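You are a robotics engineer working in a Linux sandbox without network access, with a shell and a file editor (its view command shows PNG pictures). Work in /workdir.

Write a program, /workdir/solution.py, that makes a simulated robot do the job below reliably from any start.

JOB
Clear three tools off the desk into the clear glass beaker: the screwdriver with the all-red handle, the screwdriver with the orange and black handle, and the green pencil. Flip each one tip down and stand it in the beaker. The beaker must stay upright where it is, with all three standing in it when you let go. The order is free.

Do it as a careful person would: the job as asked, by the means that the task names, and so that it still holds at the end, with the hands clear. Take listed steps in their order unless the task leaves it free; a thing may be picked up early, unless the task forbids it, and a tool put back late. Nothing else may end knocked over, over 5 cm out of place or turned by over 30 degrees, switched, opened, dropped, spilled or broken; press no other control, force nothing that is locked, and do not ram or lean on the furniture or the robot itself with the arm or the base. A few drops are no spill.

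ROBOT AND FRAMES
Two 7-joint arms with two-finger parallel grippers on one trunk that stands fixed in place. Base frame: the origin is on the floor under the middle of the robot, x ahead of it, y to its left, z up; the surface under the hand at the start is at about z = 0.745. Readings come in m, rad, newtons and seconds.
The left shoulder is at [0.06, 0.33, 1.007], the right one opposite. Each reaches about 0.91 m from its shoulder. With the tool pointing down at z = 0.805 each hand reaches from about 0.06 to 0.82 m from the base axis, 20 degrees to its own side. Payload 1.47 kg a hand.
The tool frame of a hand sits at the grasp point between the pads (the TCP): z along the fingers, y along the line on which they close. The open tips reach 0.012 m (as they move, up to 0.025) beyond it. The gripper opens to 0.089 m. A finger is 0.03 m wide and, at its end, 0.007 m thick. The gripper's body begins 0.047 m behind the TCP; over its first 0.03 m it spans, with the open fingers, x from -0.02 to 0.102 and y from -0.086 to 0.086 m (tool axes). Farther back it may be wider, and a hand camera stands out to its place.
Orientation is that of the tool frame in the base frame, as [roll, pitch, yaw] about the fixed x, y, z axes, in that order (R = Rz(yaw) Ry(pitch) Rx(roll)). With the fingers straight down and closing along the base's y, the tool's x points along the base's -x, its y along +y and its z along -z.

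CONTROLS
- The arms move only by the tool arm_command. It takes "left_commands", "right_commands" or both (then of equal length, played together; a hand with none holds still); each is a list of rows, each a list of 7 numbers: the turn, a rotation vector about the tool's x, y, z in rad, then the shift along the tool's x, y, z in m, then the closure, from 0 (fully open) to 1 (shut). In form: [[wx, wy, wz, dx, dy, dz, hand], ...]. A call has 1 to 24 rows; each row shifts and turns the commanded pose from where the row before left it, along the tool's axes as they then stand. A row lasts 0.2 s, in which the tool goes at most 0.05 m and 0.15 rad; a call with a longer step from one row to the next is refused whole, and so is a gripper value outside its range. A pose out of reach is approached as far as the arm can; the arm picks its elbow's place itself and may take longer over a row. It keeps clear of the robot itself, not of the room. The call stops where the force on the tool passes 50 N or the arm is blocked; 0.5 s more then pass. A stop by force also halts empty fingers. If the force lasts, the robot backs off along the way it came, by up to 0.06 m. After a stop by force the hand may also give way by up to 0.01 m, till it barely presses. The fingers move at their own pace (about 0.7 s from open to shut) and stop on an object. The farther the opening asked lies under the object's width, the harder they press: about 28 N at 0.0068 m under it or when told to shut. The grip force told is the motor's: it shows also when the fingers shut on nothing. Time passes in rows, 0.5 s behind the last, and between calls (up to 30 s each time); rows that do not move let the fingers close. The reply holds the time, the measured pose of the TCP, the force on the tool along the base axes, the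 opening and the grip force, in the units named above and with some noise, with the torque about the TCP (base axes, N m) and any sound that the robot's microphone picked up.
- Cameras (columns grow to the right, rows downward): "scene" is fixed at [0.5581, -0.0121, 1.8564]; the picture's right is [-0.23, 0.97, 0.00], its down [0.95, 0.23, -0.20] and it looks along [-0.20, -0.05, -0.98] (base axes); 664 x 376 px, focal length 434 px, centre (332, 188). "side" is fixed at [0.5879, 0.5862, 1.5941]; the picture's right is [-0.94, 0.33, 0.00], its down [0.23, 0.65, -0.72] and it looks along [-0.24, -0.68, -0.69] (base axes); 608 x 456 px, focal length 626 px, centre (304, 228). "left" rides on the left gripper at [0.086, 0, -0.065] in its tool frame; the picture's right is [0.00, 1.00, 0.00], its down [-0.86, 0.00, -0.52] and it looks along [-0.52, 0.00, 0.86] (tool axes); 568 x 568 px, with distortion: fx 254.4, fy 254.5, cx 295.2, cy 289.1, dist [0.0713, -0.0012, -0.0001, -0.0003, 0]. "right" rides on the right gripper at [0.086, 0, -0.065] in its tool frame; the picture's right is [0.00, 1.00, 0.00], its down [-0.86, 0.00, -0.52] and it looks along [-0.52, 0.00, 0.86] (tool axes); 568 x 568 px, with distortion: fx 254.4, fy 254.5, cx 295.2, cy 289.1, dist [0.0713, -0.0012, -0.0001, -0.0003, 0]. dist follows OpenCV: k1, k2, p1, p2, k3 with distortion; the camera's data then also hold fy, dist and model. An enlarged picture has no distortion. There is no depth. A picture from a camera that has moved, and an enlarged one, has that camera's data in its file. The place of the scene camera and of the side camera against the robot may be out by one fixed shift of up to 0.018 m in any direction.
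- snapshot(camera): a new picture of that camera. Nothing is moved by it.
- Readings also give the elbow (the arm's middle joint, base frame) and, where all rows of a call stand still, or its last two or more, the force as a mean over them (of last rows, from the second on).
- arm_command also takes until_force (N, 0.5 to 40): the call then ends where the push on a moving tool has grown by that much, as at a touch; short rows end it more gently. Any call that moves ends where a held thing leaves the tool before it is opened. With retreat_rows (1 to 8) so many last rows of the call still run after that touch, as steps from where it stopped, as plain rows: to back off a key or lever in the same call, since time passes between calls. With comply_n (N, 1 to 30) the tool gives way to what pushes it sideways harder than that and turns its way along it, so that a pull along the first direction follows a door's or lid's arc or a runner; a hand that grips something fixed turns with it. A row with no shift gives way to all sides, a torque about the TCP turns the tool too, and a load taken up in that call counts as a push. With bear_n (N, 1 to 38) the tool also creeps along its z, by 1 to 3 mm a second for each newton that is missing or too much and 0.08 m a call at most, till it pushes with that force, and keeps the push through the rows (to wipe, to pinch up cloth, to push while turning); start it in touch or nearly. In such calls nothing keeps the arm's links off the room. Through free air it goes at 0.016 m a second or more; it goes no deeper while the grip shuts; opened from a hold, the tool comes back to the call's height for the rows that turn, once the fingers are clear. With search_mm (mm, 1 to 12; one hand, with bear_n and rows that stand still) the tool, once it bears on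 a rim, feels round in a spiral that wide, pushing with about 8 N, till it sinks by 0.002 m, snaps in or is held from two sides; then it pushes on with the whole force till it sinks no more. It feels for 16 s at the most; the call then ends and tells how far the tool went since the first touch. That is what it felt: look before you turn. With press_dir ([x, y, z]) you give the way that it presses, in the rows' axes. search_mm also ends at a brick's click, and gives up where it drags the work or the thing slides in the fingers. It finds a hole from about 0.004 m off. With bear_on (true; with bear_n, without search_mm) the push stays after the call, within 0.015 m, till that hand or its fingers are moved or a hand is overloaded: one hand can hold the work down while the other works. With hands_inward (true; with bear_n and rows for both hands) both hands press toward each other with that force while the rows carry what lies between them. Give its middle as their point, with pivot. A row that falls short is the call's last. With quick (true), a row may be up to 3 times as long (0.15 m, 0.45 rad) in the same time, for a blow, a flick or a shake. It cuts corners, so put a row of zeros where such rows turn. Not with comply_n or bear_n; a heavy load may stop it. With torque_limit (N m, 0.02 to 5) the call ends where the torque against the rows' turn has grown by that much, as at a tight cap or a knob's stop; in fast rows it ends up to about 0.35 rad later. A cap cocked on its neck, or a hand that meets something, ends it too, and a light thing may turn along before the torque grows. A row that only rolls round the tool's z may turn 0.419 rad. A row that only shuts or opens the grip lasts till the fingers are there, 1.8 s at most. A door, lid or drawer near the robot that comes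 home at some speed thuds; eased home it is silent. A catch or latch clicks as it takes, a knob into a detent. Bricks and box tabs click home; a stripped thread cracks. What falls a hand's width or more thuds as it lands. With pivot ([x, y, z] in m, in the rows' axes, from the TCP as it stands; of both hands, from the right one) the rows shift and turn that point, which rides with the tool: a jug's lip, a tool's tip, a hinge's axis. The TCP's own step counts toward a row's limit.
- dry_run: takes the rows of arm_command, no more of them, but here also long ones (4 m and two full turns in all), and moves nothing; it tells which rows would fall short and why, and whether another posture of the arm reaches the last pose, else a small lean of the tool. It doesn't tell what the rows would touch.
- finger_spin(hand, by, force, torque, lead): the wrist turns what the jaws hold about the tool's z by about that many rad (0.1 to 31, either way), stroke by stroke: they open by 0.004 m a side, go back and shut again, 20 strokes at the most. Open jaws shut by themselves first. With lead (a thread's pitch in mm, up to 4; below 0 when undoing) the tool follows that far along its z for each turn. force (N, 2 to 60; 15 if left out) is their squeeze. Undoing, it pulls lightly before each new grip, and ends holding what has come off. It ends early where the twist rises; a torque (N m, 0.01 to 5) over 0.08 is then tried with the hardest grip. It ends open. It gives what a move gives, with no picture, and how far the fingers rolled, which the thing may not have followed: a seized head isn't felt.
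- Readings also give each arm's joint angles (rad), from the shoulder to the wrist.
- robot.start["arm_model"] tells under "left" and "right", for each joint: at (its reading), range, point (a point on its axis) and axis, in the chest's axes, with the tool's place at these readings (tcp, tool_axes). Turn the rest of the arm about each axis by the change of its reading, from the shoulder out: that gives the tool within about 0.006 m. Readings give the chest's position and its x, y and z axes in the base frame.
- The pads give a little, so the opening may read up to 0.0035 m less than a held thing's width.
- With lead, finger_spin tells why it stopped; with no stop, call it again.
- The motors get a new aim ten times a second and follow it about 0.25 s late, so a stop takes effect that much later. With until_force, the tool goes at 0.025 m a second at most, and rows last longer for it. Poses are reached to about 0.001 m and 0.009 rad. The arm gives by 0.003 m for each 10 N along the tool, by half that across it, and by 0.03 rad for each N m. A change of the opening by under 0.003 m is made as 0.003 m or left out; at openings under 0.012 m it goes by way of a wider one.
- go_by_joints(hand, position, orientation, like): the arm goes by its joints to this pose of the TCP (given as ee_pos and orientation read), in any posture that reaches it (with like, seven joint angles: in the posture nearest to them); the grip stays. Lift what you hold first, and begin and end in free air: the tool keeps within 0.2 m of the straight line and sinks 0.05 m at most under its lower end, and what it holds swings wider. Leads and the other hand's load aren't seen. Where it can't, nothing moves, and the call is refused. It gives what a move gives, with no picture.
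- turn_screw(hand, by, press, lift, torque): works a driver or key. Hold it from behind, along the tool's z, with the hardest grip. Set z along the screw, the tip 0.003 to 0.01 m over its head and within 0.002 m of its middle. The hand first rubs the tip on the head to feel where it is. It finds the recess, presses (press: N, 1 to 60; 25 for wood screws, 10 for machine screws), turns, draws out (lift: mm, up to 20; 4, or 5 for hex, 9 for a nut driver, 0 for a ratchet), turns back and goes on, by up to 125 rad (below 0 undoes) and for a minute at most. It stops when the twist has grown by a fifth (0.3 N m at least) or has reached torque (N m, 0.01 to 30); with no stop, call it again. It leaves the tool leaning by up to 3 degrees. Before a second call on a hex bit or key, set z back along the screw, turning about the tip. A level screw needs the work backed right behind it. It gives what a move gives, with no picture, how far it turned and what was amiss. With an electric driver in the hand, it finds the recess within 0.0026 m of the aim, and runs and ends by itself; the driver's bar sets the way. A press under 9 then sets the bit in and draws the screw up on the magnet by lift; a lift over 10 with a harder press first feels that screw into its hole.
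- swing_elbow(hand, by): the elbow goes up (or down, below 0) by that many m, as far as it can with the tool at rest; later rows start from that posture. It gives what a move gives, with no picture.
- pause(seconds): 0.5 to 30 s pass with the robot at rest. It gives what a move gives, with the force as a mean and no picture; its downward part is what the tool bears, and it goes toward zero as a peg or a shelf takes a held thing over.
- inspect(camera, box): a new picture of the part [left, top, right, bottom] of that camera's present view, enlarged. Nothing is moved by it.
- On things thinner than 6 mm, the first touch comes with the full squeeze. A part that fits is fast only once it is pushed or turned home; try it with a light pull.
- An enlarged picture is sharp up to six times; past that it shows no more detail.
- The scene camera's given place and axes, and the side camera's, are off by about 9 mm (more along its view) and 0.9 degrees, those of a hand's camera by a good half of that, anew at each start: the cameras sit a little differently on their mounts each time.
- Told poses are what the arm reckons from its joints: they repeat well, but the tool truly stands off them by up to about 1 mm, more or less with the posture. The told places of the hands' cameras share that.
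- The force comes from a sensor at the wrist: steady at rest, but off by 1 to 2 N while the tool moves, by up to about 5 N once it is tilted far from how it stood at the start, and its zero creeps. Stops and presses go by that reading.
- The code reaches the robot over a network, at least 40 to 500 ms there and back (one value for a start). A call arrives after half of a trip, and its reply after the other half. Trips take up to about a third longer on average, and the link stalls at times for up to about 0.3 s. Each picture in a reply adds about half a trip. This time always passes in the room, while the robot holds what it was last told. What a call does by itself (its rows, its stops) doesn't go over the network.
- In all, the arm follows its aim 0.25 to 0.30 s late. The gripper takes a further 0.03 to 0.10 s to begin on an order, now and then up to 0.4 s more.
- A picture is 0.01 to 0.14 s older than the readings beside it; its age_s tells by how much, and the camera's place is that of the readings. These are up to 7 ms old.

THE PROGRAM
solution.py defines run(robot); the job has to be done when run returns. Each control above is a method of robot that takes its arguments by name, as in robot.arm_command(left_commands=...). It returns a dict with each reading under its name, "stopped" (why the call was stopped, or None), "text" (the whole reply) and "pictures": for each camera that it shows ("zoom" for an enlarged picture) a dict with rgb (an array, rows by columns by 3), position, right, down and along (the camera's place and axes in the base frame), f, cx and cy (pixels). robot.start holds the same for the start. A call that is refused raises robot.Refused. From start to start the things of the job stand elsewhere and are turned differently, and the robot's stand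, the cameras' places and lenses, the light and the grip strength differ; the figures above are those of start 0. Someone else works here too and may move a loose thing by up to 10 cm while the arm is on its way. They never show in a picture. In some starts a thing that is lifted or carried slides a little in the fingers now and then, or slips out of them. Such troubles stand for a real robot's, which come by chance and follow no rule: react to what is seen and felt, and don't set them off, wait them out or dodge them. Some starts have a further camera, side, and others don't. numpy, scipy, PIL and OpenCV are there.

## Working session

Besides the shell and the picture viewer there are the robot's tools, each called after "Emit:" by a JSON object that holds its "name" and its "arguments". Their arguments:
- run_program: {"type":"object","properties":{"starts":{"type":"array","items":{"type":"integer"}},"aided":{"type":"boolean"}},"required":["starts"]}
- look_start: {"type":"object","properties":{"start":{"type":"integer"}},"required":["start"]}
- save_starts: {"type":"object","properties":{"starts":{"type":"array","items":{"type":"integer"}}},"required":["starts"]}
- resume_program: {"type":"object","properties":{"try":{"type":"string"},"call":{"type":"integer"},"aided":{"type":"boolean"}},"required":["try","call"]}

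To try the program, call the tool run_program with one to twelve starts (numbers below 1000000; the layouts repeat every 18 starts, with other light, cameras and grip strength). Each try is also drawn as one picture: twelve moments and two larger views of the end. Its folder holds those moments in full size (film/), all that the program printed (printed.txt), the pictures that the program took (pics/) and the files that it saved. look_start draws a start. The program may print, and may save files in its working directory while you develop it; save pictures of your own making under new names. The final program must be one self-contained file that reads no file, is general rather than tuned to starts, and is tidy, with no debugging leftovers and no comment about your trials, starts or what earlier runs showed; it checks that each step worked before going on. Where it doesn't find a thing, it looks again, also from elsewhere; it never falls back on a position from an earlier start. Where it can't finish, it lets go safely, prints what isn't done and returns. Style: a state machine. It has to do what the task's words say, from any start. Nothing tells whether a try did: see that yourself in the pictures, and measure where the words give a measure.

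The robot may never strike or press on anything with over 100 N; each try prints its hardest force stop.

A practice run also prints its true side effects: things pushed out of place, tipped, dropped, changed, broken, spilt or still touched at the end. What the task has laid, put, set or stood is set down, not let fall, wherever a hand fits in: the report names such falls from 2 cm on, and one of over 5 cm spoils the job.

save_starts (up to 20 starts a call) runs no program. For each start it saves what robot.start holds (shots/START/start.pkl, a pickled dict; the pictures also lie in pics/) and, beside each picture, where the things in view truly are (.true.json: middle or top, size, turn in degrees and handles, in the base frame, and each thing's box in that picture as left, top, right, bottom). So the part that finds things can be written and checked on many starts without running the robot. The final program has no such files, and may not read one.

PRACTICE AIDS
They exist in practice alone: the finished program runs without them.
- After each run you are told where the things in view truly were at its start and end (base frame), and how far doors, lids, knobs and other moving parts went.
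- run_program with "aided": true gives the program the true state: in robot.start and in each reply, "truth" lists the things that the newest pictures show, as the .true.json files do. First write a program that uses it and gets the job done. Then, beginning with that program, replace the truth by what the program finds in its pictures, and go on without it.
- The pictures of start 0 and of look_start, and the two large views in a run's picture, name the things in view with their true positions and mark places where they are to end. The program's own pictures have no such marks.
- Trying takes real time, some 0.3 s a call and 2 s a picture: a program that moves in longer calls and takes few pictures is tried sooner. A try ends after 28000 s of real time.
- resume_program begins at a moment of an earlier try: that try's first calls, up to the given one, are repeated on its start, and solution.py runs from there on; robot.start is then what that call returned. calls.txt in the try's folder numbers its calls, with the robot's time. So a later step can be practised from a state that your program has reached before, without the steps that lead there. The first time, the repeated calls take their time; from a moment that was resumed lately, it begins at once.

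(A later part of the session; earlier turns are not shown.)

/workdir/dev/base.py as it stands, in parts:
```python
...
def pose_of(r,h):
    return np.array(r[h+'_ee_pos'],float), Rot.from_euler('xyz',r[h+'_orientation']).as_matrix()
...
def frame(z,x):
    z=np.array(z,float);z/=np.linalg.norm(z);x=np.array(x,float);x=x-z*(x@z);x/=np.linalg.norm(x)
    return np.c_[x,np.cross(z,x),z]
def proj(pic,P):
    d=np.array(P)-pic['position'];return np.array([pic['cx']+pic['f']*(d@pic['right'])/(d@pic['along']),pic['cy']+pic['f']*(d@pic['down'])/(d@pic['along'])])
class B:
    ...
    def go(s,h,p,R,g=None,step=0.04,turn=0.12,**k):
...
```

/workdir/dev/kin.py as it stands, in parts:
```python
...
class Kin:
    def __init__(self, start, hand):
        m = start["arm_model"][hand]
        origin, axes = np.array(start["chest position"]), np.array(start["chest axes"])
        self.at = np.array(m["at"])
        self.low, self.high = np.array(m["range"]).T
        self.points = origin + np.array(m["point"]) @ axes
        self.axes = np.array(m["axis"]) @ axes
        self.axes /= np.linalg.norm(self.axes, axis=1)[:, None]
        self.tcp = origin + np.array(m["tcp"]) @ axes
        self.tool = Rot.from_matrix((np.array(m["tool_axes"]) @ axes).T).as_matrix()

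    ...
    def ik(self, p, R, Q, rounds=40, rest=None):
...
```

```bash
cd /workdir; cat dev/base.py dev/kin.py > solution.py; cat >> solution.py <<'E'
def run(robot):
    np.set_printoptions(precision=3,suppress=True,linewidth=150)
    b=B(robot)
    K={h:Kin(robot.start,h) for h in('left','right')}
    rng=np.random.default_rng(0)
    def jgo(h,p,R):
        k=K[h];q0=np.array(b.r[h+'_joint angles'])
        seeds=np.r_[[q0],q0+rng.normal(0,1.0,(30,7))]
        Q,e=k.ik(np.array(p,float),R,np.clip(seeds,k.low,k.high),60,rest=np.array([0,0,0,1.8,0,1.3,0.]))
        c=np.abs(Q-q0)@np.array([1,1,1,1,.5,.5,.2])+100*(e>1e-3)
        q=Q[np.argmin(c)]
        t=time.time();t0=b.r['time_s']
        try:
            b.r=robot.go_by_joints(hand=h,position=[float(x) for x in p],orientation=[float(x) for x in Rot.from_matrix(R).as_euler('xyz')],like=[float(x) for x in q])
        except robot.Refused as ex:
            print('refused',ex,q);return
        pp,RR=pose_of(b.r,h)
        print('jgo',h,'from',q0,'want',q,'got',b.r[h+'_joint angles'],'dt',b.r['time_s']-t0,'real',time.time()-t,pp-p,Rot.from_matrix(R.T@RR).as_rotvec(),b.r['stopped'])
        print('   ',b.r['text'].split('time_s')[0],b.r['text'].split('chest axes')[1][50:])
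    def zoom(cam,P,half):
        pic=robot.start['pictures'][cam]
        u,v=proj(pic,P)
        robot.inspect(camera=cam,box=[max(0,int(u-half*1.7)),max(0,int(v-half)),int(u+half*1.7),int(v+half)])
    jgo('left',[0.25,0.5,1.1],frame([0,0,-1],[1,0,0]))
    p=np.array([0.55,0.1,1.15])
    jgo('right',p,frame([0,1,0],[1,0,0]))
    zoom('scene',p+[0,-0.12,0],75)
    b.go('right',p,frame([0,1,0],[1,0,0]),0.7)
    zoom('scene',p+[0,-0.12,0],75)
    jgo('right',p,frame([0,1,0],[0,0,-1]))
    zoom('scene',p+[0,-0.12,0],75)
    b.go('right',p,frame([0,1,0],[0,0,-1]),0.45)
    zoom('scene',p+[0,-0.12,0],75)
    b.go('right',p,frame([0,1,0],[0,0,-1]),0.0)
    zoom('scene',p+[0,-0.12,0],75)
    robot.snapshot(camera='scene')
    robot.snapshot(camera='side')
    jgo('right',[0.35,-0.3,1.0],frame([0.5,0,-1],[1,0,0]))
    jgo('right',[0.35,-0.3,1.0],frame([-0.5,0,-1],[-1,0.3,0]))
    jgo('right',[0.35,-0.3,1.0],frame([-0.5,0,-1],[-1,-0.5,0]))
    jgo('right',[0.35,-0.3,1.01],frame([-0.5,0,-1],[-1,-0.5,0]))
    robot.inspect(camera='right',box=[100,100,384,384])
    robot.inspect(camera='right',box=[0,0,568,568])
E
```

```text
(no output)
```

Emit:
{"name": "run_program", "arguments": {"starts": [0]}}

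```text
start 0: the program ran to its end; ended at 30 s after 19 calls; force stops 0; side effects: none; picture: runs/004_start0/film.png
truly, at the start (base frame, m): insulated screwdriver middle [0.678, -0.235, 0.755], turned 103.0 degrees; glass beaker middle [0.395, -0.194, 0.8], turned -78.0 degrees; cross screwdriver middle [0.375, 0.113, 0.76], turned -135.0 degrees; pencil middle [0.263, -0.079, 0.749], turned 136.0 degrees; speaker plug middle [0.478, 0.08, 0.752], turned -177.0 degrees; dummy load middle [0.558, 0.16, 0.781], turned -90.0 degrees; speaker lead middle [0.524, -0.065, 0.748]; amplifier cord middle [0.611, -0.078, 0.768]; note pad middle [0.738, -0.028, 0.857], turned -121.0 degrees; fuse cap middle [0.544, -0.5, 0.896], turned -91.0 degrees
truly, at the end (base frame, m): insulated screwdriver middle [0.678, -0.235, 0.755], turned 103.0 degrees; glass beaker middle [0.395, -0.194, 0.8], turned -78.0 degrees; cross screwdriver middle [0.375, 0.113, 0.76], turned -135.0 degrees; pencil middle [0.263, -0.079, 0.749], turned 136.0 degrees; fuse cap middle [0.544, -0.5, 0.896], turned -91.0 degrees; rectifier valve middle [0.587, -0.397, 0.833], turned -91.0 degrees; power valve middle [0.586, -0.463, 0.831], turned -91.0 degrees; amplifier standby switch middle [0.538, -0.584, 0.892], turned to 18.0 degrees (shut -18.0, open 18.0); pine block middle [0.651, -0.365, 0.815], turned -94.0 degrees; power valve middle [0.584, -0.533, 0.831], turned -91.0 degrees; speaker lead middle [0.524, -0.065, 0.748]; blackened fuse middle [0.487, 0.465, 0.779], turned -90.0 degrees; spare rectifier valve middle [0.53, 0.61, 0.815], turned -90.0 degrees; spare preamp valve middle [0.535, 0.495, 0.798], turned -90.0 degrees; amplifier cord middle [0.611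, -0.078, 0.768]; spare power valve middle [0.53, 0.67, 0.817], turned -90.0 degrees
truly, parts that move: amplifier power switch turns from -18 (shut) to 18 (open) degrees: -18 at the start, -18 to -18 on the way, -18 at the end; amplifier standby switch turns from -18 (shut) to 18 (open) degrees: 18 at the start, 18 to 18 on the way, 18 at the end
0.009  1.454 -2.419] want [-0.525 -0.756 -0.124  2.283 -0.085  1.61  -0.619] got [-0.511, -0.761, -0.131, 2.286, -0.093, 1.609, -0.607] dt 2.9 real 2.732398509979248 [-0.     0.    -0.001] [ 0.004  0.002 -0.003] None
     0.0, 1.0]]
jgo right from [ 1.157 -0.731 -0.426  1.988 -0.288  1.833 -2.388] want [ 0.308  0.249  0.114  1.806  1.75   1.19  -0.523] got [0.349, 0.248, 0.065, 1.808, 1.759, 1.203, -0.52] dt 3.1999999999999997 real 2.6748344898223877 [-0.    -0.001 -0.   ] [ 0.002 -0.002  0.004] None
     0]]
go right 1 t 7.8 real 1.2 err [-0.  0. -0.] [-0.     0.    -0.007] None [] [0.351, 0.248, 0.065, 1.808, 1.759, 1.199, -0.531] [-0.3, 0.4, 0.1] 0.0268
jgo right from [ 0.351  0.248  0.065  1.808  1.759  1.199 -0.531] want [0.344 0.248 0.073 1.806 1.757 1.198 1.049] got [0.309, 0.248, 0.113, 1.806, 1.751, 1.187, 1.052] dt 2.8999999999999995 real 2.5401487350463867 [0. 0. 0.] [0.002 0.    0.002] None
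     0]]
go right 1 t 12.3 real 0.9 err [ 0.     0.    -0.001] [ 0.002 -0.    -0.001] None [] [0.309, 0.25, 0.113, 1.806, 1.752, 1.189, 1.049] [-0.1, 0.5, 0.4] 0.0488
go right 1 t 13.9 real 0.9 err [0. 0. 0.] [-0.  0.  0.] None [] [0.309, 0.248, 0.113, 1.806, 1.751, 1.187, 1.051] [0.0, 0.5, 0.3] 0.0887
jgo right from [0.309 0.248 0.113 1.806 1.751 1.187 1.051] want [ 0.092 -1.1    0.045  2.892 -0.019  0.889  0.131] got [0.093, -1.098, 0.044, 2.89, -0.019, 0.89, 0.131] dt 3.4999999999999982 real 2.6674270629882812 [ 0. -0.  0.] [ 0.002 -0.002  0.   ] None
     0.0, 1.0]]
jgo right from [ 0.093 -1.098  0.044  2.89  -0.019  0.89   0.131] want [ 0.14  -0.225 -0.06   2.16   0.025  1.668 -2.737] got [0.164, -0.23, -0.082, 2.164, 0.023, 1.665, -2.73] dt 4.100000000000001 real 2.718923807144165 [0. 0. 0.] [-0.002 -0.002  0.003] None
     0]]
jgo right from [ 0.164 -0.23  -0.082  2.164  0.023  1.665 -2.73 ] want [-0.027 -0.225  0.092  2.16   0.047  1.669  2.684] got [-0.061, -0.229, 0.124, 2.162, 0.051, 1.669, 2.683] dt 7.0 real 4.795947074890137 [-0.  0.  0.] [ 0.002 -0.002  0.004] None
     0]]
jgo right from [-0.061 -0.229  0.124  2.162  0.051  1.669  2.683] want [ 0.006 -0.229  0.061  2.135  0.042  1.698  2.69 ] got [-0.061, -0.234, 0.122, 2.138, 0.051, 1.696, 2.681] dt 0.8999999999999986 real 0.975027322769165 [-0. -0.  0.] [ 0.002 -0.002  0.004] None
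     0]]
```

```bash
cd /workdir; ls runs/004_start0/pics | grep png | tr '\n' ' '; python3 - <<'E'
import json,glob,cv2,numpy as np
exec(open('dev/base.py').read())
fs=sorted(glob.glob('runs/004_start0/pics/*zoom.png'))[:5]
p=np.array([0.55,0.1,1.15])
Rs=[frame([0,1,0],[1,0,0])]*2+[frame([0,1,0],[0,0,-1])]*3
outs=[]
for i,(f,R) in enumerate(zip(fs,Rs)):
    if i in(0,4):continue
    pic={k:np.array(v) for k,v in json.load(open(f[:-3]+'json')).items()};im=cv2.imread(f)
    lat=R[:,0] if i<2 else R[:,1]
    z,x=np.meshgrid(np.arange(-0.33,0.04,0.0005),np.arange(-0.13,0.13,0.0005))
    P=p+z[...,None]*R[:,2]+x[...,None]*lat
    d=P-pic['position'];w=d@pic['along']
    o=cv2.remap(im,(pic['cx']+pic['f']*(d@pic['right'])/w).astype('f4'),(pic['cy']+pic['f']*(d@pic['down'])/w).astype('f4'),cv2.INTER_LINEAR)
    o=(255*(o/255)**0.7).astype('u1')
    for zz in np.arange(-0.3,0.04,0.05):
        c=int(round((zz+0.33)/0.0005));o[::3,c]=(0,255,255);cv2.putText(o,'%.2f'%zz,(c,12),0,0.4,(0,255,255))
    for xx in np.arange(-0.1,0.11,0.05):
        c=int(round((xx+0.13)/0.0005));o[c,::3]=(0,255,255);cv2.putText(o,'%.2f'%xx,(0,c),0,0.4,(0,255,255))
    outs.append(o)
outs.append(cv2.resize(cv2.imread(glob.glob('runs/004_start0/pics/01*_side.png')[0]),outs[0].shape[1::-1]))
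cv2.imwrite('dev/m.png',np.vstack([np.hstack(outs[:2]),np.hstack(outs[2:])]))
E
cat runs/004_start0/pics/018_zoom.json;cat runs/004_start0/pics/019_zoom.json
```

```text
000_left.png 000_right.png 000_scene.png 000_side.png 004_zoom.png 006_zoom.png 008_zoom.png 011_zoom.png 013_zoom.png 014_scene.png 015_side.png 022_zoom.png 023_zoom.png cat: runs/004_start0/pics/018_zoom.json: No such file or directory
cat: runs/004_start0/pics/019_zoom.json: No such file or directory
```

View /workdir/dev/m.png

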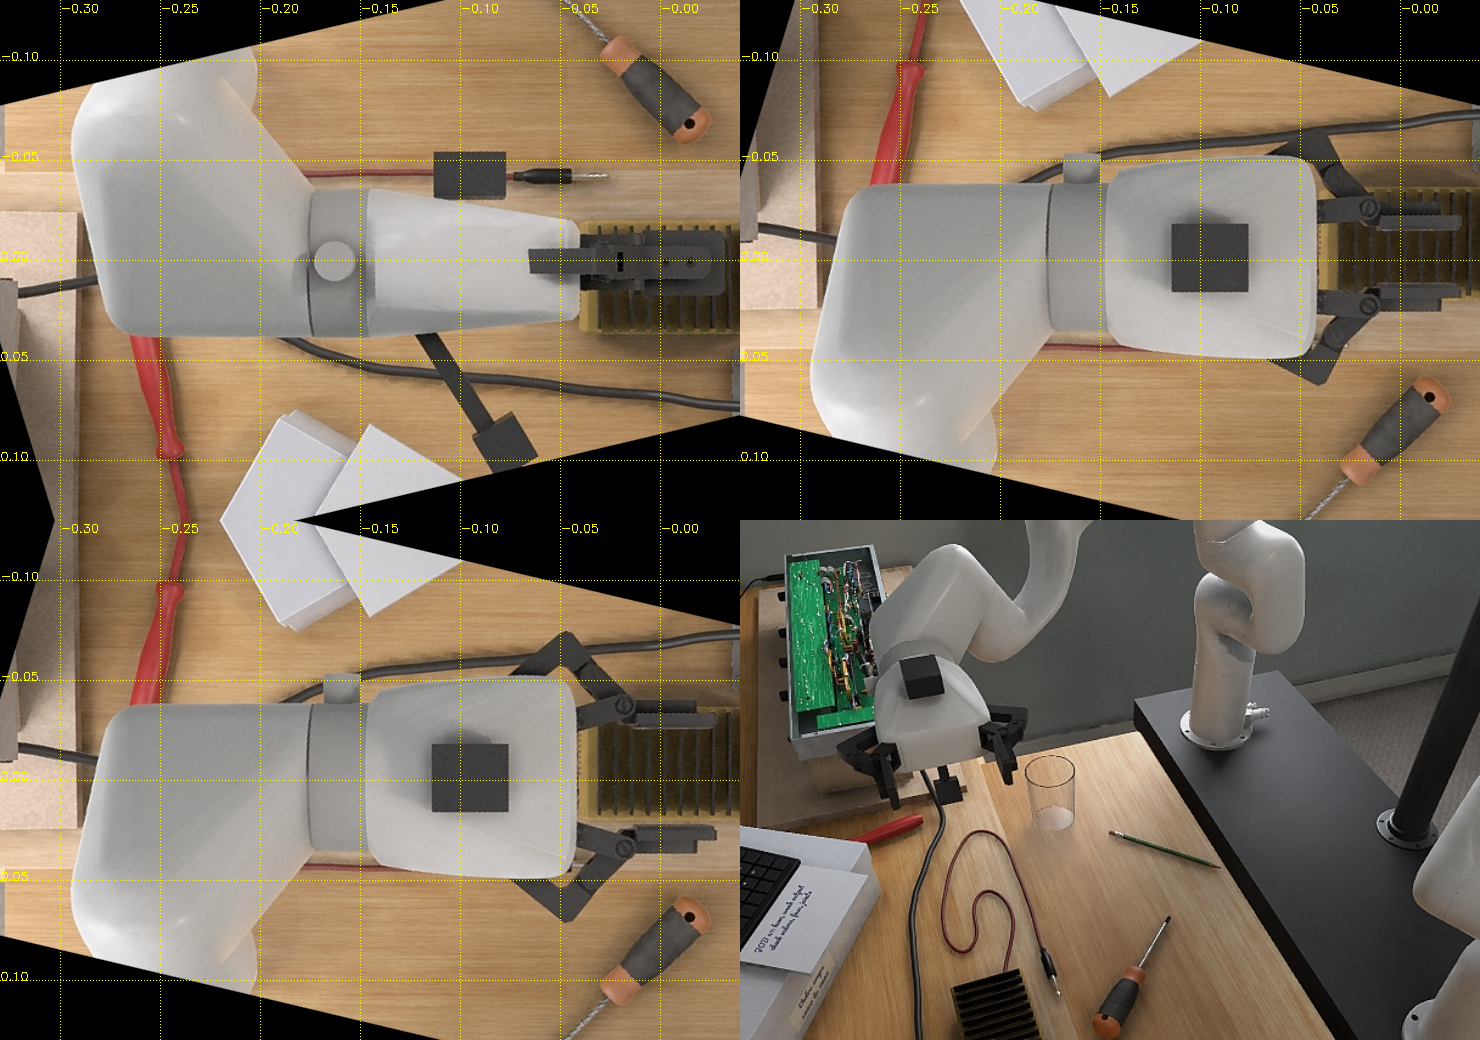

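```bash
cd /workdir; mkdir -p src; cat > src/a_geometry.py <<'E'
"""Stands two screwdrivers and a pencil tip down in a glass beaker."""
import warnings
from dataclasses import dataclass

import cv2
import numpy as np
from scipy.optimize import least_squares
from scipy.spatial.transform import Rotation

HANDS = ("left", "right")
UP = np.array([0.0, 0.0, 1.0])
DESK_Z = 0.745
FULL_GAP = 0.0887
CAMERA_IN_HAND = np.array([0.086, 0.0, -0.065])
CAMERA_AXES_IN_HAND = np.array([[0.0, -0.856, -0.517], [1.0, 0.0, 0.0], [0.0, -0.517, 0.856]])

BEAKER_RADIUS = 0.035
BEAKER_INSIDE = 0.0325
RIM_Z = DESK_Z + 0.11
FLOOR_Z = DESK_Z + 0.005


class Trouble(Exception):
    """A step did not work out; the state machine decides what comes next."""


# ------------------------------------------------------------------ geometry

def unit(v):
    v = np.asarray(v, float)
    return v / np.maximum(np.linalg.norm(v, axis=-1, keepdims=True), 1e-12)


def heading(azimuth, lean=np.pi / 2):
    """Unit vector that leans away from straight up towards the azimuth."""
    azimuth, lean = np.broadcast_arrays(azimuth, lean)
    return np.stack([np.sin(lean) * np.cos(azimuth), np.sin(lean) * np.sin(azimuth), np.cos(lean)], -1)


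def frame(z, x):
    """Rotation with the given z axis and its x axis as near to x as possible."""
    z = unit(z)
    x = unit(x - z * np.sum(x * z, -1, keepdims=True))
    return np.stack([x, np.cross(z, x), z], -1)


def turn(axis, angle):
    skew = np.cross(np.eye(3), axis)
    angle = np.asarray(angle, float)[..., None, None]
    return np.eye(3) + np.sin(angle) * skew + (1 - np.cos(angle)) * (skew @ skew)


def rotvec(matrix):
    return Rotation.from_matrix(matrix).as_rotvec()


def wrap(angle):
    return (angle + np.pi) % (2 * np.pi) - np.pi


@dataclass
class Pose:
    """A frame (or a stack of frames) in the base frame."""
    p: np.ndarray
    R: np.ndarray

    def __getitem__(self, index):
        return Pose(self.p[index], self.R[index])

    def shifted(self, by):
        return Pose(self.p + by, self.R)

    def place(self, points):
        return self.p[..., None, :] + points @ np.swapaxes(self.R, -1, -2)

    def towards(self, other, share):
        swing = Rotation.from_rotvec(share * rotvec(self.R.T @ other.R)).as_matrix()
        return Pose(self.p + share * (other.p - self.p), self.R @ swing)

    def steps_to(self, other, shift, angle):
        count = max(np.linalg.norm(other.p - self.p) / shift, np.linalg.norm(rotvec(self.R.T @ other.R)) / angle)
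        count = max(1, int(np.ceil(count)))
        return [self.towards(other, (i + 1) / count) for i in range(count)]


def stacked(poses):
    return Pose(np.array([pose.p for pose in poses]), np.array([pose.R for pose in poses]))


@dataclass
class Balls:
    """A body as a set of spheres; the centres may carry leading axes for many placements."""
    centres: np.ndarray
    radii: np.ndarray

    def __add__(self, other):
        return Balls(np.concatenate([self.centres, other.centres], -2), np.concatenate([self.radii, other.radii]))

    def __getitem__(self, which):
        return Balls(self.centres[..., which, :], self.radii[which])

    def at(self, pose):
        return Balls(pose.place(self.centres), self.radii)

    def gap_to(self, other):
        """Smallest distance to one fixed set of spheres, for each placement."""
        if not len(other.radii):
            return np.ones(self.centres.shape[:-2])
        flat = self.centres.reshape(-1, 3).astype(np.float32)
        fixed = other.centres.astype(np.float32)
        nearest = np.empty(len(flat), np.float32)
        for i in range(0, len(flat), 20000):
            part = flat[i:i + 20000]
            squares = (fixed ** 2).sum(1)[:, None] + (part ** 2).sum(1) - 2 * fixed @ part.T
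            nearest[i:i + 20000] = (np.sqrt(np.maximum(squares, 0)) - other.radii[:, None].astype(np.float32)).min(0)
        return (nearest.reshape(self.centres.shape[:-1]) - self.radii).min(-1)


NO_BALLS = Balls(np.zeros((0, 3)), np.zeros(0))
E
cat > src/c_arm.py <<'E'


# ------------------------------------------------------------------ the robot's body

def finger_reach(gap):
    """How far the finger tips stand beyond the TCP; they swing forward as they shut."""
    return np.sqrt(0.055 ** 2 - (gap / 2 - 0.009) ** 2) - 0.030


def hand_balls(gap):
    """The gripper and its camera in the tool frame; the first FINGER_BALLS are the finger plates."""
    tip, half = finger_reach(gap), gap / 2
    rows = [(x, side * (half + 0.005), tip - back, 0.0065)
            for side in (-1, 1) for x in (-0.01, 0.0, 0.01) for back in (0.005, 0.016, 0.028)]
    for side in (-1, 1):
        rows += [(x, side * (half + 0.007), tip - 0.045, 0.012) for x in (-0.006, 0.006)]
        rows += [(0, side * (half + 0.022), tip - 0.058, 0.011), (0, side * (half + 0.035), tip - 0.07, 0.012),
                 (0, side * (half / 2 + 0.04), -0.066, 0.012), (0, side * 0.026, -0.072, 0.027),
                 (0, side * 0.021, -0.1, 0.031), (0, side * 0.012, -0.13, 0.036)]
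        rows += [(x, side * y, -0.056, 0.011) for x in (-0.015, 0.015) for y in (0.013, 0.04)]
    rows += [(0, 0, -0.072, 0.027), (-0.043, 0, -0.1, 0.026), (0.046, 0, -0.117, 0.009), (0.06, 0, -0.108, 0.009),
             (0.074, 0, -0.098, 0.009), (0.092, 0, -0.078, 0.022), (0, 0, -0.165, 0.046), (0, 0, -0.205, 0.042),
             (0, 0, -0.245, 0.045)]
    rows = np.array(rows)
    return Balls(rows[:, :3], rows[:, 3])


FINGER_BALLS = 18


class Arm:
    """Kinematics of one arm, from the model that the robot gives."""

    def __init__(self, start, hand):
        model = start["arm_model"][hand]
        origin, axes = np.array(start["chest position"]), np.array(start["chest axes"])
        self.zero = np.array(model["at"])
        self.low, self.high = np.array(model["range"]).T
        self.points = origin + np.array(model["point"]) @ axes
        self.axes = unit(np.array(model["axis"]) @ axes)
        self.tcp = origin + np.array(model["tcp"]) @ axes
        self.tool = Rotation.from_matrix((np.array(model["tool_axes"]) @ axes).T).as_matrix()
        upright, points, axes = self.forward(np.zeros((1, 7)))
        self.shoulder = points[0, 0]
        self.upper, self.fore = points[0, 3] - self.shoulder, points[0, 4] - points[0, 3]
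        self.last, self.upright = upright.p[0] - points[0, 4], upright.R[0]
        self.signs = np.sign(axes[0].sum(1))

    def forward(self, joints):
        """Tool poses, and a point and the direction of each joint's axis, for rows of joint angles."""
        R, t = np.tile(np.eye(3), (len(joints), 1, 1)), np.zeros((len(joints), 3))
        points, axes = [], []
        for j in range(7):
            points.append(R @ self.points[j] + t)
            axes.append(R @ self.axes[j])
            R = R @ turn(self.axes[j], joints[:, j] - self.zero[j])
            t = points[-1] - R @ self.points[j]
        return Pose(R @ self.tcp + t, R @ self.tool), np.stack(points, 1), np.stack(axes, 1)

    def pose(self, joints):
        return self.forward(joints[None])[0][0]

    def postures(self, pose, margin=0.2):
        """All sets of joint angles that reach the pose, in steps of the last joint (closed form)."""
        side = np.array([0.0, 1.0, 0.0])
        roll = np.tile(np.arange(self.low[6] + margin, self.high[6] - margin, 0.06), 2)
        branch = np.repeat([1.0, -1.0], len(roll) // 2)
        wrist_axes = pose.R @ self.upright.T @ turn(UP, -roll)
        reach = pose.p - wrist_axes @ self.last - self.shoulder
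        a, b = np.linalg.norm(self.upper), np.linalg.norm(self.fore)
        cosine = ((reach ** 2).sum(1) - a * a - b * b) / (2 * a * b)
        bend = (np.arccos(np.clip(cosine, -1, 1)) + np.arctan2(self.upper[0], self.upper[2])
                - np.arctan2(self.fore[0], self.fore[2]))
        folded = self.upper + turn(side, bend) @ self.fore
        slant = bend - np.arctan2(folded[:, 0], folded[:, 2])
        along, hinge = unit(reach), wrist_axes[:, :, 1]
        share = (along * hinge).sum(1)
        across = hinge - share[:, None] * along
        swivel = -share / (np.linalg.norm(across, axis=1) * np.tan(slant) + 1e-12)
        across = unit(across)
        sine = branch * np.sqrt(np.maximum(1 - swivel ** 2, 0))
        out = swivel[:, None] * across + sine[:, None] * np.cross(along, across)
        forearm = np.cos(slant)[:, None] * along + np.sin(slant)[:, None] * out
        elbow_axis = np.cross(along, out)
        fore_axes = np.stack([np.cross(elbow_axis, forearm), elbow_axis, forearm], -1)
        U, W = fore_axes @ turn(side, -bend), np.swapaxes(fore_axes, 1, 2) @ wrist_axes
        joints = np.stack([np.arctan2(U[:, 1, 2], U[:, 0, 2]), np.arccos(np.clip(U[:, 2, 2], -1, 1)),
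                           np.arctan2(U[:, 2, 1], -U[:, 2, 0]), bend, np.arctan2(-W[:, 0, 1], W[:, 1, 1]),
                           np.arctan2(-W[:, 2, 0], W[:, 2, 2]), roll], 1)
        joints = joints[(np.abs(cosine) < 0.93) & (np.abs(swivel) < 1)]
        mirrored = wrap(joints * [1, -1, 1, 1, 1, 1, 1] + [np.pi, 0, np.pi, 0, 0, 0, 0])
        joints = np.concatenate([joints, mirrored]) * self.signs
        return joints[self.room_left(joints) > margin]

    def room_left(self, joints):
        return np.minimum(joints - self.low, self.high - joints).min(-1)

    def awkwardness(self, joints):
        """Low for a raised elbow, an unturned wrist and joints far from their ends."""
        near_end = np.maximum(0.6 - np.minimum(joints - self.low, self.high - joints), 0)
        return (0.25 * joints[:, 0] ** 2 + 0.6 * joints[:, 2] ** 2 + 0.1 * joints[:, 4] ** 2
                + 1.5 * np.maximum(0.5 - joints[:, 5], 0) + 4 * (near_end ** 2).sum(1))

    def follow(self, joints, poses):
        """Joint angles (postures x poses x 7) along a tool path, and which postures get through."""
        track, fine = [], np.ones(len(joints), bool)
        for pose in poses:
            before = joints
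            for _ in range(3):
                tool, points, axes = self.forward(joints)
                error = np.c_[pose.p - tool.p, 0.3 * rotvec(pose.R @ np.swapaxes(tool.R, 1, 2))]
                J = np.concatenate([np.cross(axes, tool.p[:, None] - points), 0.3 * axes], 2)
                damped = np.swapaxes(J, 1, 2) @ J + 1e-4 * np.eye(6)
                joints = joints + (J @ np.linalg.solve(damped, error[..., None]))[..., 0]
            fine &= ((np.linalg.norm(error, axis=1) < 0.002) & (self.room_left(joints) > 0.1)
                     & (np.abs(joints - before).max(1) < 0.35))
            track.append(joints)
        return np.stack(track, 1), fine

    def links(self, joints):
        """Tool poses and the spheres of the links; the first WRIST_BALLS lie beyond the forearm's bend."""
        tool, points, axes = self.forward(joints)
        shoulder, top, elbow, wrist = points[:, 0], points[:, 2], points[:, 3], points[:, 4]
        knee = wrist + axes[:, 4] * ((elbow - wrist) * axes[:, 4]).sum(1, keepdims=True)
        neck = tool.p - 0.22 * tool.R[:, :, 2]
        chain = [(wrist, neck, 0.5, 0.05), (wrist, knee, 0.0, 0.062), (wrist, knee, 0.2, 0.055),
                 (wrist, knee, 0.4, 0.055), (wrist, knee, 0.6, 0.06), (wrist, knee, 0.8, 0.07),
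                 (knee, elbow, 0.5, 0.08), (knee, elbow, 1.0, 0.085), (top, shoulder, 0.2, 0.07),
                 (top, shoulder, 0.5, 0.07), (top, shoulder, 0.8, 0.09)]
        centres = np.stack([a + share * (b - a) for a, b, share, _ in chain], 1)
        return tool, Balls(centres, np.array([link[3] for link in chain]))

    def column(self):
        drops = np.array([0.0, 0.06, 0.12, 0.18, 0.24])
        return Balls(self.shoulder - drops[:, None] * UP, np.array([0.1, 0.08, 0.065, 0.065, 0.07]))


WRIST_BALLS = 4
E
cat > dev/t2.py <<'E'
import pickle,time
exec(open('src/a_geometry.py').read()); exec(open('src/c_arm.py').read())
s=pickle.load(open('shots/0/start.pkl','rb'))
np.set_printoptions(precision=3,suppress=True,linewidth=150)
for h in HANDS:
    a=Arm(s,h);print(a.signs,a.upper,a.fore,a.last)
    pose=Pose(np.array([0.4,0.0,0.9]),frame(np.array([0.3,0.5,-1]),np.array([1.,0,0])))
    t=time.time();Q=a.postures(pose);print(time.time()-t,len(Q))
    T=a.forward(Q)[0];print(np.abs(T.p-pose.p).max(),np.abs(T.R-pose.R).max())
    print(Q[np.argsort(a.awkwardness(Q))[:5]])
    t=time.time();tr,ok=a.follow(Q,pose.steps_to(pose.shifted(-0.1*UP),0.02,0.1));print(time.time()-t,ok.mean())
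E
python3 dev/t2.py
```

```text
[-1.  1. -1.  1. -1.  1. -1.] [0.053 0.    0.293] [-0.077  0.     0.343] [-0.076 -0.     0.247]
0.0007417201995849609 63
0.00019584887098278436 0.00028123411971758827
[[ 0.601  0.275  0.418  1.943 -0.603  1.277  1.234]
 [ 0.926  0.252  0.062  1.952 -0.519  1.233  1.174]
 [ 0.337  0.327  0.718  1.934 -0.69   1.33   1.294]
 [ 1.25   0.26  -0.29   1.959 -0.436  1.197  1.114]
 [ 0.149  0.405  0.949  1.923 -0.779  1.394  1.354]]
0.010048627853393555 1.0
[1. 1. 1. 1. 1. 1. 1.] [ 0.053 -0.     0.293] [-0.078  0.     0.343] [-0.076  0.     0.247]
0.0005540847778320312 115
0.0001714392729584846 0.00035409002584629867
[[ 0.428 -0.115  0.381  2.558  0.726  0.226  0.206]
 [ 0.701 -0.11   0.102  2.568  0.645  0.207  0.266]
 [ 0.162 -0.13   0.649  2.548  0.808  0.25   0.146]
 [ 0.948 -0.113 -0.151  2.576  0.565  0.191  0.326]
 [-0.064 -0.157  0.876  2.537  0.892  0.28   0.086]]
0.011986494064331055 0.6
```

```bash
cd /workdir; cat > dev/exp1.py <<'E'

import time, pickle
np.set_printoptions(precision=4,suppress=True,linewidth=170)
PROF={'cross screwdriver':([0,.098,.1,.122,.16,.195,.204],[.003,.003,.0125,.0125,.0165,.016,.008],0.16,0.034),
 'insulated screwdriver':([0,.076,.078,.09,.15,.19],[.0035,.0035,.01,.008,.0115,.009],0.15,0.023),
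 'pencil':([0,.172],[.004,.004],0.14,0.008)}
def rod_balls(name,tip,axis):
    S,Rr=PROF[name][:2];s=np.arange(0.003,S[-1]-0.004,0.006)
    return Balls(tip[...,None,:]+s[:,None]*axis[...,None,:],np.interp(s,S,Rr))
class X:
    def __init__(s,robot):
        s.robot=robot;s.r=robot.start;s.arm={h:Arm(robot.start,h) for h in HANDS};s.gap={h:FULL_GAP for h in HANDS}
        s.T={};s.see(robot.start);s.rods={};s.log=[]
    def see(s,r):
        for t in r.get('truth',[]): s.T[t['name']]=t
    def snap(s,cam,note=''):
        r=s.robot.snapshot(camera=cam);s.see(r);s.log.append((note,cam,r['pictures'][cam],r['truth'],{h:(s.pose(h).p,s.pose(h).R,s.r[h+'_finger_gap']) for h in HANDS}));return r
    def zoom(s,cam,P,size,note=''):
        pic=s.robot.start['pictures'][cam];d=P-pic['position'];w=d@pic['along']
        u=pic['cx']+pic['f']*(d@pic['right'])/w;v=pic['cy']+pic['f']*(d@pic['down'])/w;h=size*pic['f']/w
        H,W=pic['rgb'].shape[:2]
        try:r=s.robot.inspect(camera=cam,box=[int(max(0,u-h)),int(max(0,v-h)),int(min(W,u+h)),int(min(H,v+h))])
        except s.robot.Refused as e:print(e);return
        s.see(r);s.log.append((note,cam,r['pictures']['zoom'],r['truth'],{h:(s.pose(h).p,s.pose(h).R,s.r[h+'_finger_gap']) for h in HANDS}))
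    def tell(s,note):
        print('  TRUTH',note,s.r['time_s'],[(n[:5],s.T[n]['centre'],s.T[n]['yaw'],s.T[n]['tilt'],s.T[n]['foot_top_z']) for n in list(PROF)+['glass beaker'] if n in s.T])
    def pose(s,h):return Pose(np.array(s.r[h+'_ee_pos']),Rotation.from_euler('xyz',s.r[h+'_orientation']).as_matrix())
    def q(s,h):return np.array(s.r[h+'_joint angles'])
    def go(s,h,poses,gap=None,step=0.03,angle=0.1,**k):
        if gap is not None:s.gap[h]=gap
        at=s.pose(h);rows=[]
        for goal in poses:
            for nx in at.steps_to(goal,step,angle):
                rows.append([*rotvec(at.R.T@nx.R),*(at.R.T@(nx.p-at.p)),float(np.clip(1-s.gap[h]/FULL_GAP,0,1))]);at=nx
        for i in range(0,len(rows),24):
            s.r=s.robot.arm_command(**{h+'_commands':[[float(x) for x in r] for r in rows[i:i+24]]},**k)
            if s.r['stopped']:break
        p=s.pose(h);print('go',h,len(rows),s.r['time_s'],p.p,'err',p.p-at.p,rotvec(at.R.T@p.R),'F',s.r[h+'_contact_force'],s.r[h+'_moment'],'gap',s.r[h+'_finger_gap'],s.r[h+'_gripper_force'],s.r['stopped'],s.extra())
    def extra(s):
        return [l for l in s.r['text'].split('\n') if not l.startswith(('left_','right_','chest','time_s','left joints','right joints'))]
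    def jgo(s,h,q):
        p=s.arm[h].pose(q)
        s.r=s.robot.go_by_joints(hand=h,position=p.p.tolist(),orientation=Rotation.from_matrix(p.R).as_euler('xyz').tolist(),like=q.tolist())
        print('jgo',h,s.r['time_s'],q,s.q(h)-q,'gap',s.r[h+'_finger_gap'],s.r['stopped'],s.extra())
    def body(s,h,Q,held=None):
        t,l=s.arm[h].links(Q);hb=hand_balls(s.gap[h] or 0.03)
        if held is not None:hb=hb+held
        return hb.at(t),l
    def clear(s,h,Q,held=None,bench=True):
        o='left' if h=='right' else 'right'
        a,b=s.body(o,s.q(o)[None]);other=a+b;other=Balls(other.centres[0],other.radii)+s.arm[o].column()
        hb,l=s.body(h,Q,held);al=hb+l;c,r=al.centres,al.radii
        g=np.minimum(al.gap_to(other),(hb+l[:WRIST_BALLS]).gap_to(s.arm[h].column()))
        g=np.minimum(g,(c[...,2]-r-DESK_Z).min(-1))
        g=np.minimum(g,(np.hypot(c[...,0]+0.1,c[...,1])-0.04-r).min(-1))
        if bench:g=np.minimum(g,(np.maximum(0.51-c[...,0],c[...,2]-0.91)-r).min(-1))
        B=np.array(s.T['glass beaker']['centre'])
        g=np.minimum(g,(np.maximum(np.hypot(c[...,0]-B[0],c[...,1]-B[1])-0.036,c[...,2]-RIM_Z)-r).min(-1))
        for rb in s.rods.values():g=np.minimum(g,al.gap_to(rb))
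        return g
    def line_ok(s,h,a,b,held):
        n=int(np.abs(a-b).max()/0.06)+2;Q=a+np.linspace(0,1,n)[:,None]*(b-a)
        g=s.clear(h,Q,held);P=s.arm[h].forward(Q)[0].p
        t=np.clip((P-P[0])@(P[-1]-P[0])/(np.sum((P[-1]-P[0])**2)+1e-9),0,1)
        return g.min()>min(0.025,g[0]-0.003,g[-1]-0.003) and P[:,2].min()>min(P[0,2],P[-1,2])-0.04 and np.linalg.norm(P-P[0]-t[:,None]*(P[-1]-P[0]),axis=1).max()<0.18
    def best(s,h,pose,then=(),held=None):
        A=s.arm[h];Q=A.postures(pose)
        if not len(Q):return None,99
        c=A.awkwardness(Q)+0.1*np.abs(Q-s.q(h)).sum(1)+100*(s.clear(h,Q,held)<0.01)
        if then:c=c+100*~A.follow(Q,then)[1]
        return Q[np.argmin(c)],c.min()
    def travel(s,h,q,held=None):
        a=s.q(h);rng=np.random.default_rng(0)
        if not s.line_ok(h,a,q,held):
            for k in range(400):
                v=np.clip((a+q)/2+rng.normal(0,0.1+k*0.002,7),s.arm[h].low+.2,s.arm[h].high-.2)
                if s.line_ok(h,a,v,held) and s.line_ok(h,v,q,held):break
            else:raise Trouble('no way')
            s.jgo(h,v)
        s.jgo(h,q)
    def look(s,h,target,az,elev,dist,note=''):
        eye=target+dist*heading(az,np.pi/2-elev);c=[]
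        for roll in np.arange(0,6.28,0.52):
            C=frame(target-eye,np.array([np.cos(roll),np.sin(roll),0.01]));R=C@CAMERA_AXES_IN_HAND.T
            c.append(s.best(h,Pose(eye-R@CAMERA_IN_HAND,R)))
        q,cost=min(c,key=lambda x:x[1])
        if cost<50:s.travel(h,q);s.snap(h,note)
        else:print('no look')
    def park(s,h):
        sg=1 if h=='left' else -1
        s.travel(h,s.best(h,Pose(np.array([0.27,sg*0.5,1.08]),frame(-UP,np.array([0,-sg,0.]))))[0])
    def lying(s,name):
        t=s.T[name];yaw=np.radians(t['yaw']-(90 if name[0]=='i' else 0));u=heading(yaw)
        return np.array(t['centre'])+u*PROF[name][0][-1]/2,-u
    def pick(s,h,name,theta):
        S,Rr,at,w=PROF[name]
        def grasp():
            tip,axis=s.lying(name);R=frame(-UP*np.cos(theta)-axis*np.sin(theta),-axis)
            g=tip+at*axis;depth=finger_reach(w)*np.cos(theta)+0.015*np.sin(theta)
            z=DESK_Z+depth+(0.001 if name=='pencil' else 0.002)
            back=min(z-g[2],0.02)
            return Pose(np.array([g[0],g[1],z])+axis*(finger_reach(w)*np.sin(theta)-0.015*np.cos(theta))*(1 if name=='pencil' else 0.5),R),tip,axis
        G,tip,axis=grasp();pre=G.shifted(UP*(0.19 if G.p[0]>0.5 else 0.13))
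        s.go(h,[s.pose(h)],w+0.03)
        q,c=s.best(h,pre,pre.steps_to(G,0.02,0.1));print('pick',name,c)
        s.travel(h,q);s.snap(h,'pre '+name);s.tell('pre')
        G,tip,axis=grasp()
        s.go(h,[G.shifted(0.06*UP)]);s.snap(h,'near '+name);s.tell('near');G,tip,axis=grasp()
        s.go(h,[G.shifted(0.012*UP)]);s.go(h,[G],step=0.005,until_force=5)
        s.snap(h,'at '+name);s.tell('at')
        s.go(h,[s.pose(h)],0);s.snap(h,'shut '+name);s.tell('shut');P=s.pose(h)
        tip,axis=s.lying(name)
        tip_h,axis_h=P.R.T@(tip-P.p),P.R.T@axis;print('in hand',tip_h,axis_h)
        tip_h[1]=0;axis_h[1]=0
        s.go(h,[pre]);s.r=s.robot.pause(seconds=1);print('weight',s.r[h+'_mean force']);s.snap(h,'lifted '+name);s.tell('lifted')
        print('expected centre',s.pose(h).place((tip_h+axis_h*S[-1]/2)[None]))
        return tip_h,axis_h
    def place(s,h,name,tip_h,axis_h,psi,t,e,lean):
        S,Rr,at,w=PROF[name];B=np.array(s.T['glass beaker']['centre']);B[2]=FLOOR_Z
        held=rod_balls(name,tip_h,axis_h)
        tip=B-t*heading(psi)+e*heading(psi+np.pi/2)
        if lean is None:
            for lean in np.arange(0,0.7,0.005):
                ax=heading(psi,lean);sr=(RIM_Z-FLOOR_Z)/ax[2]
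                if np.linalg.norm((tip+sr*ax-B)[:2])+np.interp(sr,S,Rr)/np.cos(lean)>BEAKER_INSIDE-0.002:break
        ax=heading(psi,lean);H=frame(axis_h,np.array([0,1.,0]));c=[]
        for spin in np.arange(0,6.28,0.26):
            R=frame(ax,heading(spin))@H.T;end=Pose(tip-R@tip_h,R)
            top=Pose(B+e*heading(psi+np.pi/2)+0.13*UP-R@tip_h,R)
            q,cost=s.best(h,top,top.steps_to(end,0.02,0.1),held)
            if cost<50:
                g=s.clear(h,s.arm[h].follow(q[None],top.steps_to(end,0.02,0.1))[0][0]).min();cost+=200*max(0,0.025-g)
                c.append((cost,q,top,end,g))
        cost,q,top,end,g=min(c,key=lambda x:x[0]);print('place',name,'lean',np.degrees(lean),cost,g,end.R[:,2])
        s.travel(h,q,held);s.snap(h,'over '+name);s.tell('over');print('expected centre',s.pose(h).place((tip_h+axis_h*S[-1]/2)[None]))
        o='left' if h=='right' else 'right'
        s.snap(o,'watch over '+name)
        s.go(h,[top.towards(end,0.85)],step=0.01,until_force=4)
        s.go(h,[s.pose(h).towards(end,1.0),end.shifted(-0.008*UP)],step=0.003,until_force=2)
        print('tip at',s.pose(h).place(tip_h[None])-B)
        s.snap(h,'in '+name);s.tell('in')
        s.go(h,[s.pose(h)],w+0.014);s.snap(h,'open '+name);s.tell('open')
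        P=s.pose(h);s.go(h,[P.shifted(-0.05*P.R[:,2]),P.shifted(-0.07*P.R[:,2]+0.06*UP)],step=0.012)
        s.r=s.robot.pause(seconds=2);s.snap(h,'out '+name);s.snap(o,'watch out '+name);s.zoom('side',B+0.1*UP,0.13,'out '+name);s.tell('out')
        s.rods[name]=rod_balls(name,tip,heading(psi,max(lean,0.3)))
def run(robot):
    x=X(robot)
    try:
        x.park('left');x.park('right');x.snap('scene');x.tell('start')
        B=np.array(x.T['glass beaker']['centre'])+0.1*UP
        for h,name,th,psi,t,e,lean in PLAN:
            o='left' if h=='right' else 'right'
            x.park(o)
            ih=x.pick(h,name,np.radians(th))
            x.look(o,B,np.pi/2*(1 if o=='left' else -1),0.5,0.36,'watch')
            x.place(h,name,*ih,np.radians(psi),t,e,lean)
        x.park(h);x.r=robot.pause(seconds=10);x.zoom('side',B,0.13);x.zoom('scene',B,0.13);x.tell('end')
    finally:
        pickle.dump(x.log,open('log.pkl','wb'))
E
cat src/a_geometry.py src/c_arm.py dev/exp1.py > solution.py; cat >> solution.py <<'E'
PLAN=[('right','pencil',20,200,0.02,0.008,None),('right','insulated screwdriver',25,80,0.02,0.008,None),('left','cross screwdriver',35,-40,0.02,0.008,None)]
E
```

```text
(no output)
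```

Emit:
{"name": "run_program", "arguments": {"starts": [0], "aided": true}}

```text
start 0: the program ran to its end; ended at 156 s after 99 calls; force stops 0; side effects: beaker tipped; beaker was pushed out of place; picture: runs/005_start0/film.png
truly, at the start (base frame, m): insulated screwdriver middle [0.678, -0.235, 0.755], turned 103.0 degrees; glass beaker middle [0.395, -0.194, 0.8], turned -78.0 degrees; cross screwdriver middle [0.375, 0.113, 0.76], turned -135.0 degrees; pencil middle [0.263, -0.079, 0.749], turned 136.0 degrees; speaker plug middle [0.478, 0.08, 0.752], turned -177.0 degrees; dummy load middle [0.558, 0.16, 0.781], turned -90.0 degrees; speaker lead middle [0.524, -0.065, 0.748]; amplifier cord middle [0.611, -0.078, 0.768]; note pad middle [0.738, -0.028, 0.857], turned -121.0 degrees; fuse cap middle [0.544, -0.5, 0.896], turned -91.0 degrees
truly, at the end (base frame, m): insulated screwdriver middle [0.529, -0.145, 0.767], turned -74.0 degrees; glass beaker middle [0.468, -0.163, 0.782], turned -73.0 degrees; cross screwdriver middle [0.397, -0.115, 0.753], turned -100.0 degrees; pencil middle [0.557, -0.163, 0.766], turned -175.0 degrees; fuse cap middle [0.544, -0.501, 0.896], turned -91.0 degrees; rectifier retainer middle [0.574, -0.388, 0.857], turned to -0.0 degrees (shut 0.0, open 14.0); amplifier power switch middle [0.539, -0.558, 0.886], turned to -18.0 degrees (shut -18.0, open 18.0); amplifier standby switch middle [0.538, -0.584, 0.892], turned to 18.0 degrees (shut -18.0, open 18.0); rectifier valve middle [0.588, -0.397, 0.833], turned -91.0 degrees; power valve middle [0.586, -0.464, 0.831], turned -91.0 degrees; power valve middle [0.584, -0.533, 0.831], turned -91.0 degrees; pine block middle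 [0.651, -0.366, 0.815], turned -94.0 degrees; valve shield middle [0.582, -0.618, 0.836], turned -91.0 degrees; amplifier chassis middle [0.636, -0.631, 0.858], turned -91.0 degrees; spare rectifier valve middle [0.53, 0.61, 0.815], turned -90.0 degrees; spare preamp valve middle [0.535, 0.495, 0.798], turned -90.0 degrees
truly, parts that move: amplifier power switch turns from -18 (shut) to 18 (open) degrees: -18 at the start, -18 to -18 on the way, -18 at the end; amplifier standby switch turns from -18 (shut) to 18 (open) degrees: 18 at the start, 18 to 18 on the way, 18 at the end; reverb knob turns from -140 (shut) to 140 (open) degrees: -50 at the start, -50 to -50 on the way, -50 at the end; bass knob turns from -140 (shut) to 140 (open) degrees: -50 at the start, -50 to -50 on the way, -50 at the end; bench outlet switch turns from -12 (shut) to 12 (open) degrees: -12 at the start, -12 to -12 on the way, -12 at the end; test button slides from 0 (shut) to 2 (open) mm: -0 at the start, -0 to -0 on the way, -0 at the end; rectifier retainer turns from 0 (shut) to 14 (open) degrees: -0 at the start, -0 to -0 on the way, -0 at the end; left power valve retainer turns from 0 (shut) to 14 (open) degrees: -0 at the start, -0 to -0 on the way, -0 at the end
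'cross', [0.402, -0.186, 0.982], 15.0, 90, [0.88, 1.084]), ('insul', [0.529, -0.145, 0.767], -74.0, 97, [0.74, 0.793]), ('penci', [0.557, -0.163, 0.766], -175.0, 163, [0.745, 0.786]), ('glass', [0.468, -0.163, 0.782], -73.0, 83, [0.74, 0.824])]
expected centre [[ 0.4013 -0.187   0.9818]]
go left 12 129.8 [ 0.3932 -0.1599  0.9301] err [0.0004 0.001  0.0001] [-0.      0.0038 -0.0025] F [0.9, -0.9, -1.3] [0.15, 0.09, -0.17] gap 0.0333 27.3 None []
go left 10 132.7 [ 0.3902 -0.1597  0.9058] err [-0.0003 -0.0008  0.0033] [-0.      0.0038 -0.0025] F [0.9, -0.3, 0.1] [0.12, 0.11, -0.16] gap 0.0333 28.0 stopped in row 10 (left hand): the force on the tool changed by as much as was asked; the commanded pose now lies on the row's line, as far along as the tool got ["stopped in row 10 (left hand): the force on the tool changed by as much as was asked; the commanded pose now lies on the row's line, as far along as the tool got"]
tip at [[-0.0106  0.0189 -0.0048]]
  TRUTH in 132.7 [('cross', [0.386, -0.174, 0.847], 51.0, 89, [0.745, 0.949]), ('insul', [0.529, -0.145, 0.767], -74.0, 97, [0.74, 0.793]), ('penci', [0.557, -0.163, 0.766], -175.0, 163, [0.745, 0.786]), ('glass', [0.468, -0.163, 0.782], -73.0, 83, [0.74, 0.824])]
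go left 1 134.0 [ 0.3903 -0.1596  0.906 ] err [0.0001 0.0001 0.0002] [-0.0004  0.      0.0012] F [0.9, -0.6, 0.3] [0.17, 0.09, -0.16] gap 0.0485 0.0 None []
  TRUTH open 134.0 [('cross', [0.388, -0.155, 0.844], -93.0, 99, [0.74, 0.948]), ('insul', [0.529, -0.145, 0.767], -74.0, 97, [0.74, 0.793]), ('penci', [0.557, -0.163, 0.766], -175.0, 163, [0.745, 0.786]), ('glass', [0.468, -0.163, 0.782], -73.0, 83, [0.74, 0.824])]
go left 12 137.3 [ 0.4081 -0.1046  1.0059] err [ 0.0007  0.0003 -0.0004] [0.0034 0.     0.0046] F [0.6, -0.9, -0.5] [0.13, 0.07, -0.14] gap 0.0485 0.1 None []
  TRUTH out 139.9 [('cross', [0.397, -0.115, 0.753], -100.0, 173, [0.725, 0.78]), ('insul', [0.529, -0.145, 0.767], -74.0, 97, [0.74, 0.793]), ('penci', [0.557, -0.163, 0.766], -175.0, 163, [0.745, 0.786]), ('glass', [0.468, -0.163, 0.782], -73.0, 83, [0.74, 0.824])]
jgo left 145.1 [-0.3278 -0.736  -0.2288  2.3183 -0.1528  1.5466 -2.0657] [-0.0072 -0.004   0.0018  0.0047  0.0028 -0.0036 -0.0093] gap 0.0485 None []
  TRUTH end 155.7 [('cross', [0.397, -0.115, 0.753], -100.0, 173, [0.725, 0.78]), ('insul', [0.529, -0.145, 0.767], -74.0, 97, [0.74, 0.793]), ('penci', [0.557, -0.163, 0.766], -175.0, 163, [0.745, 0.786]), ('glass', [0.468, -0.163, 0.782], -73.0, 83, [0.74, 0.824])]
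```

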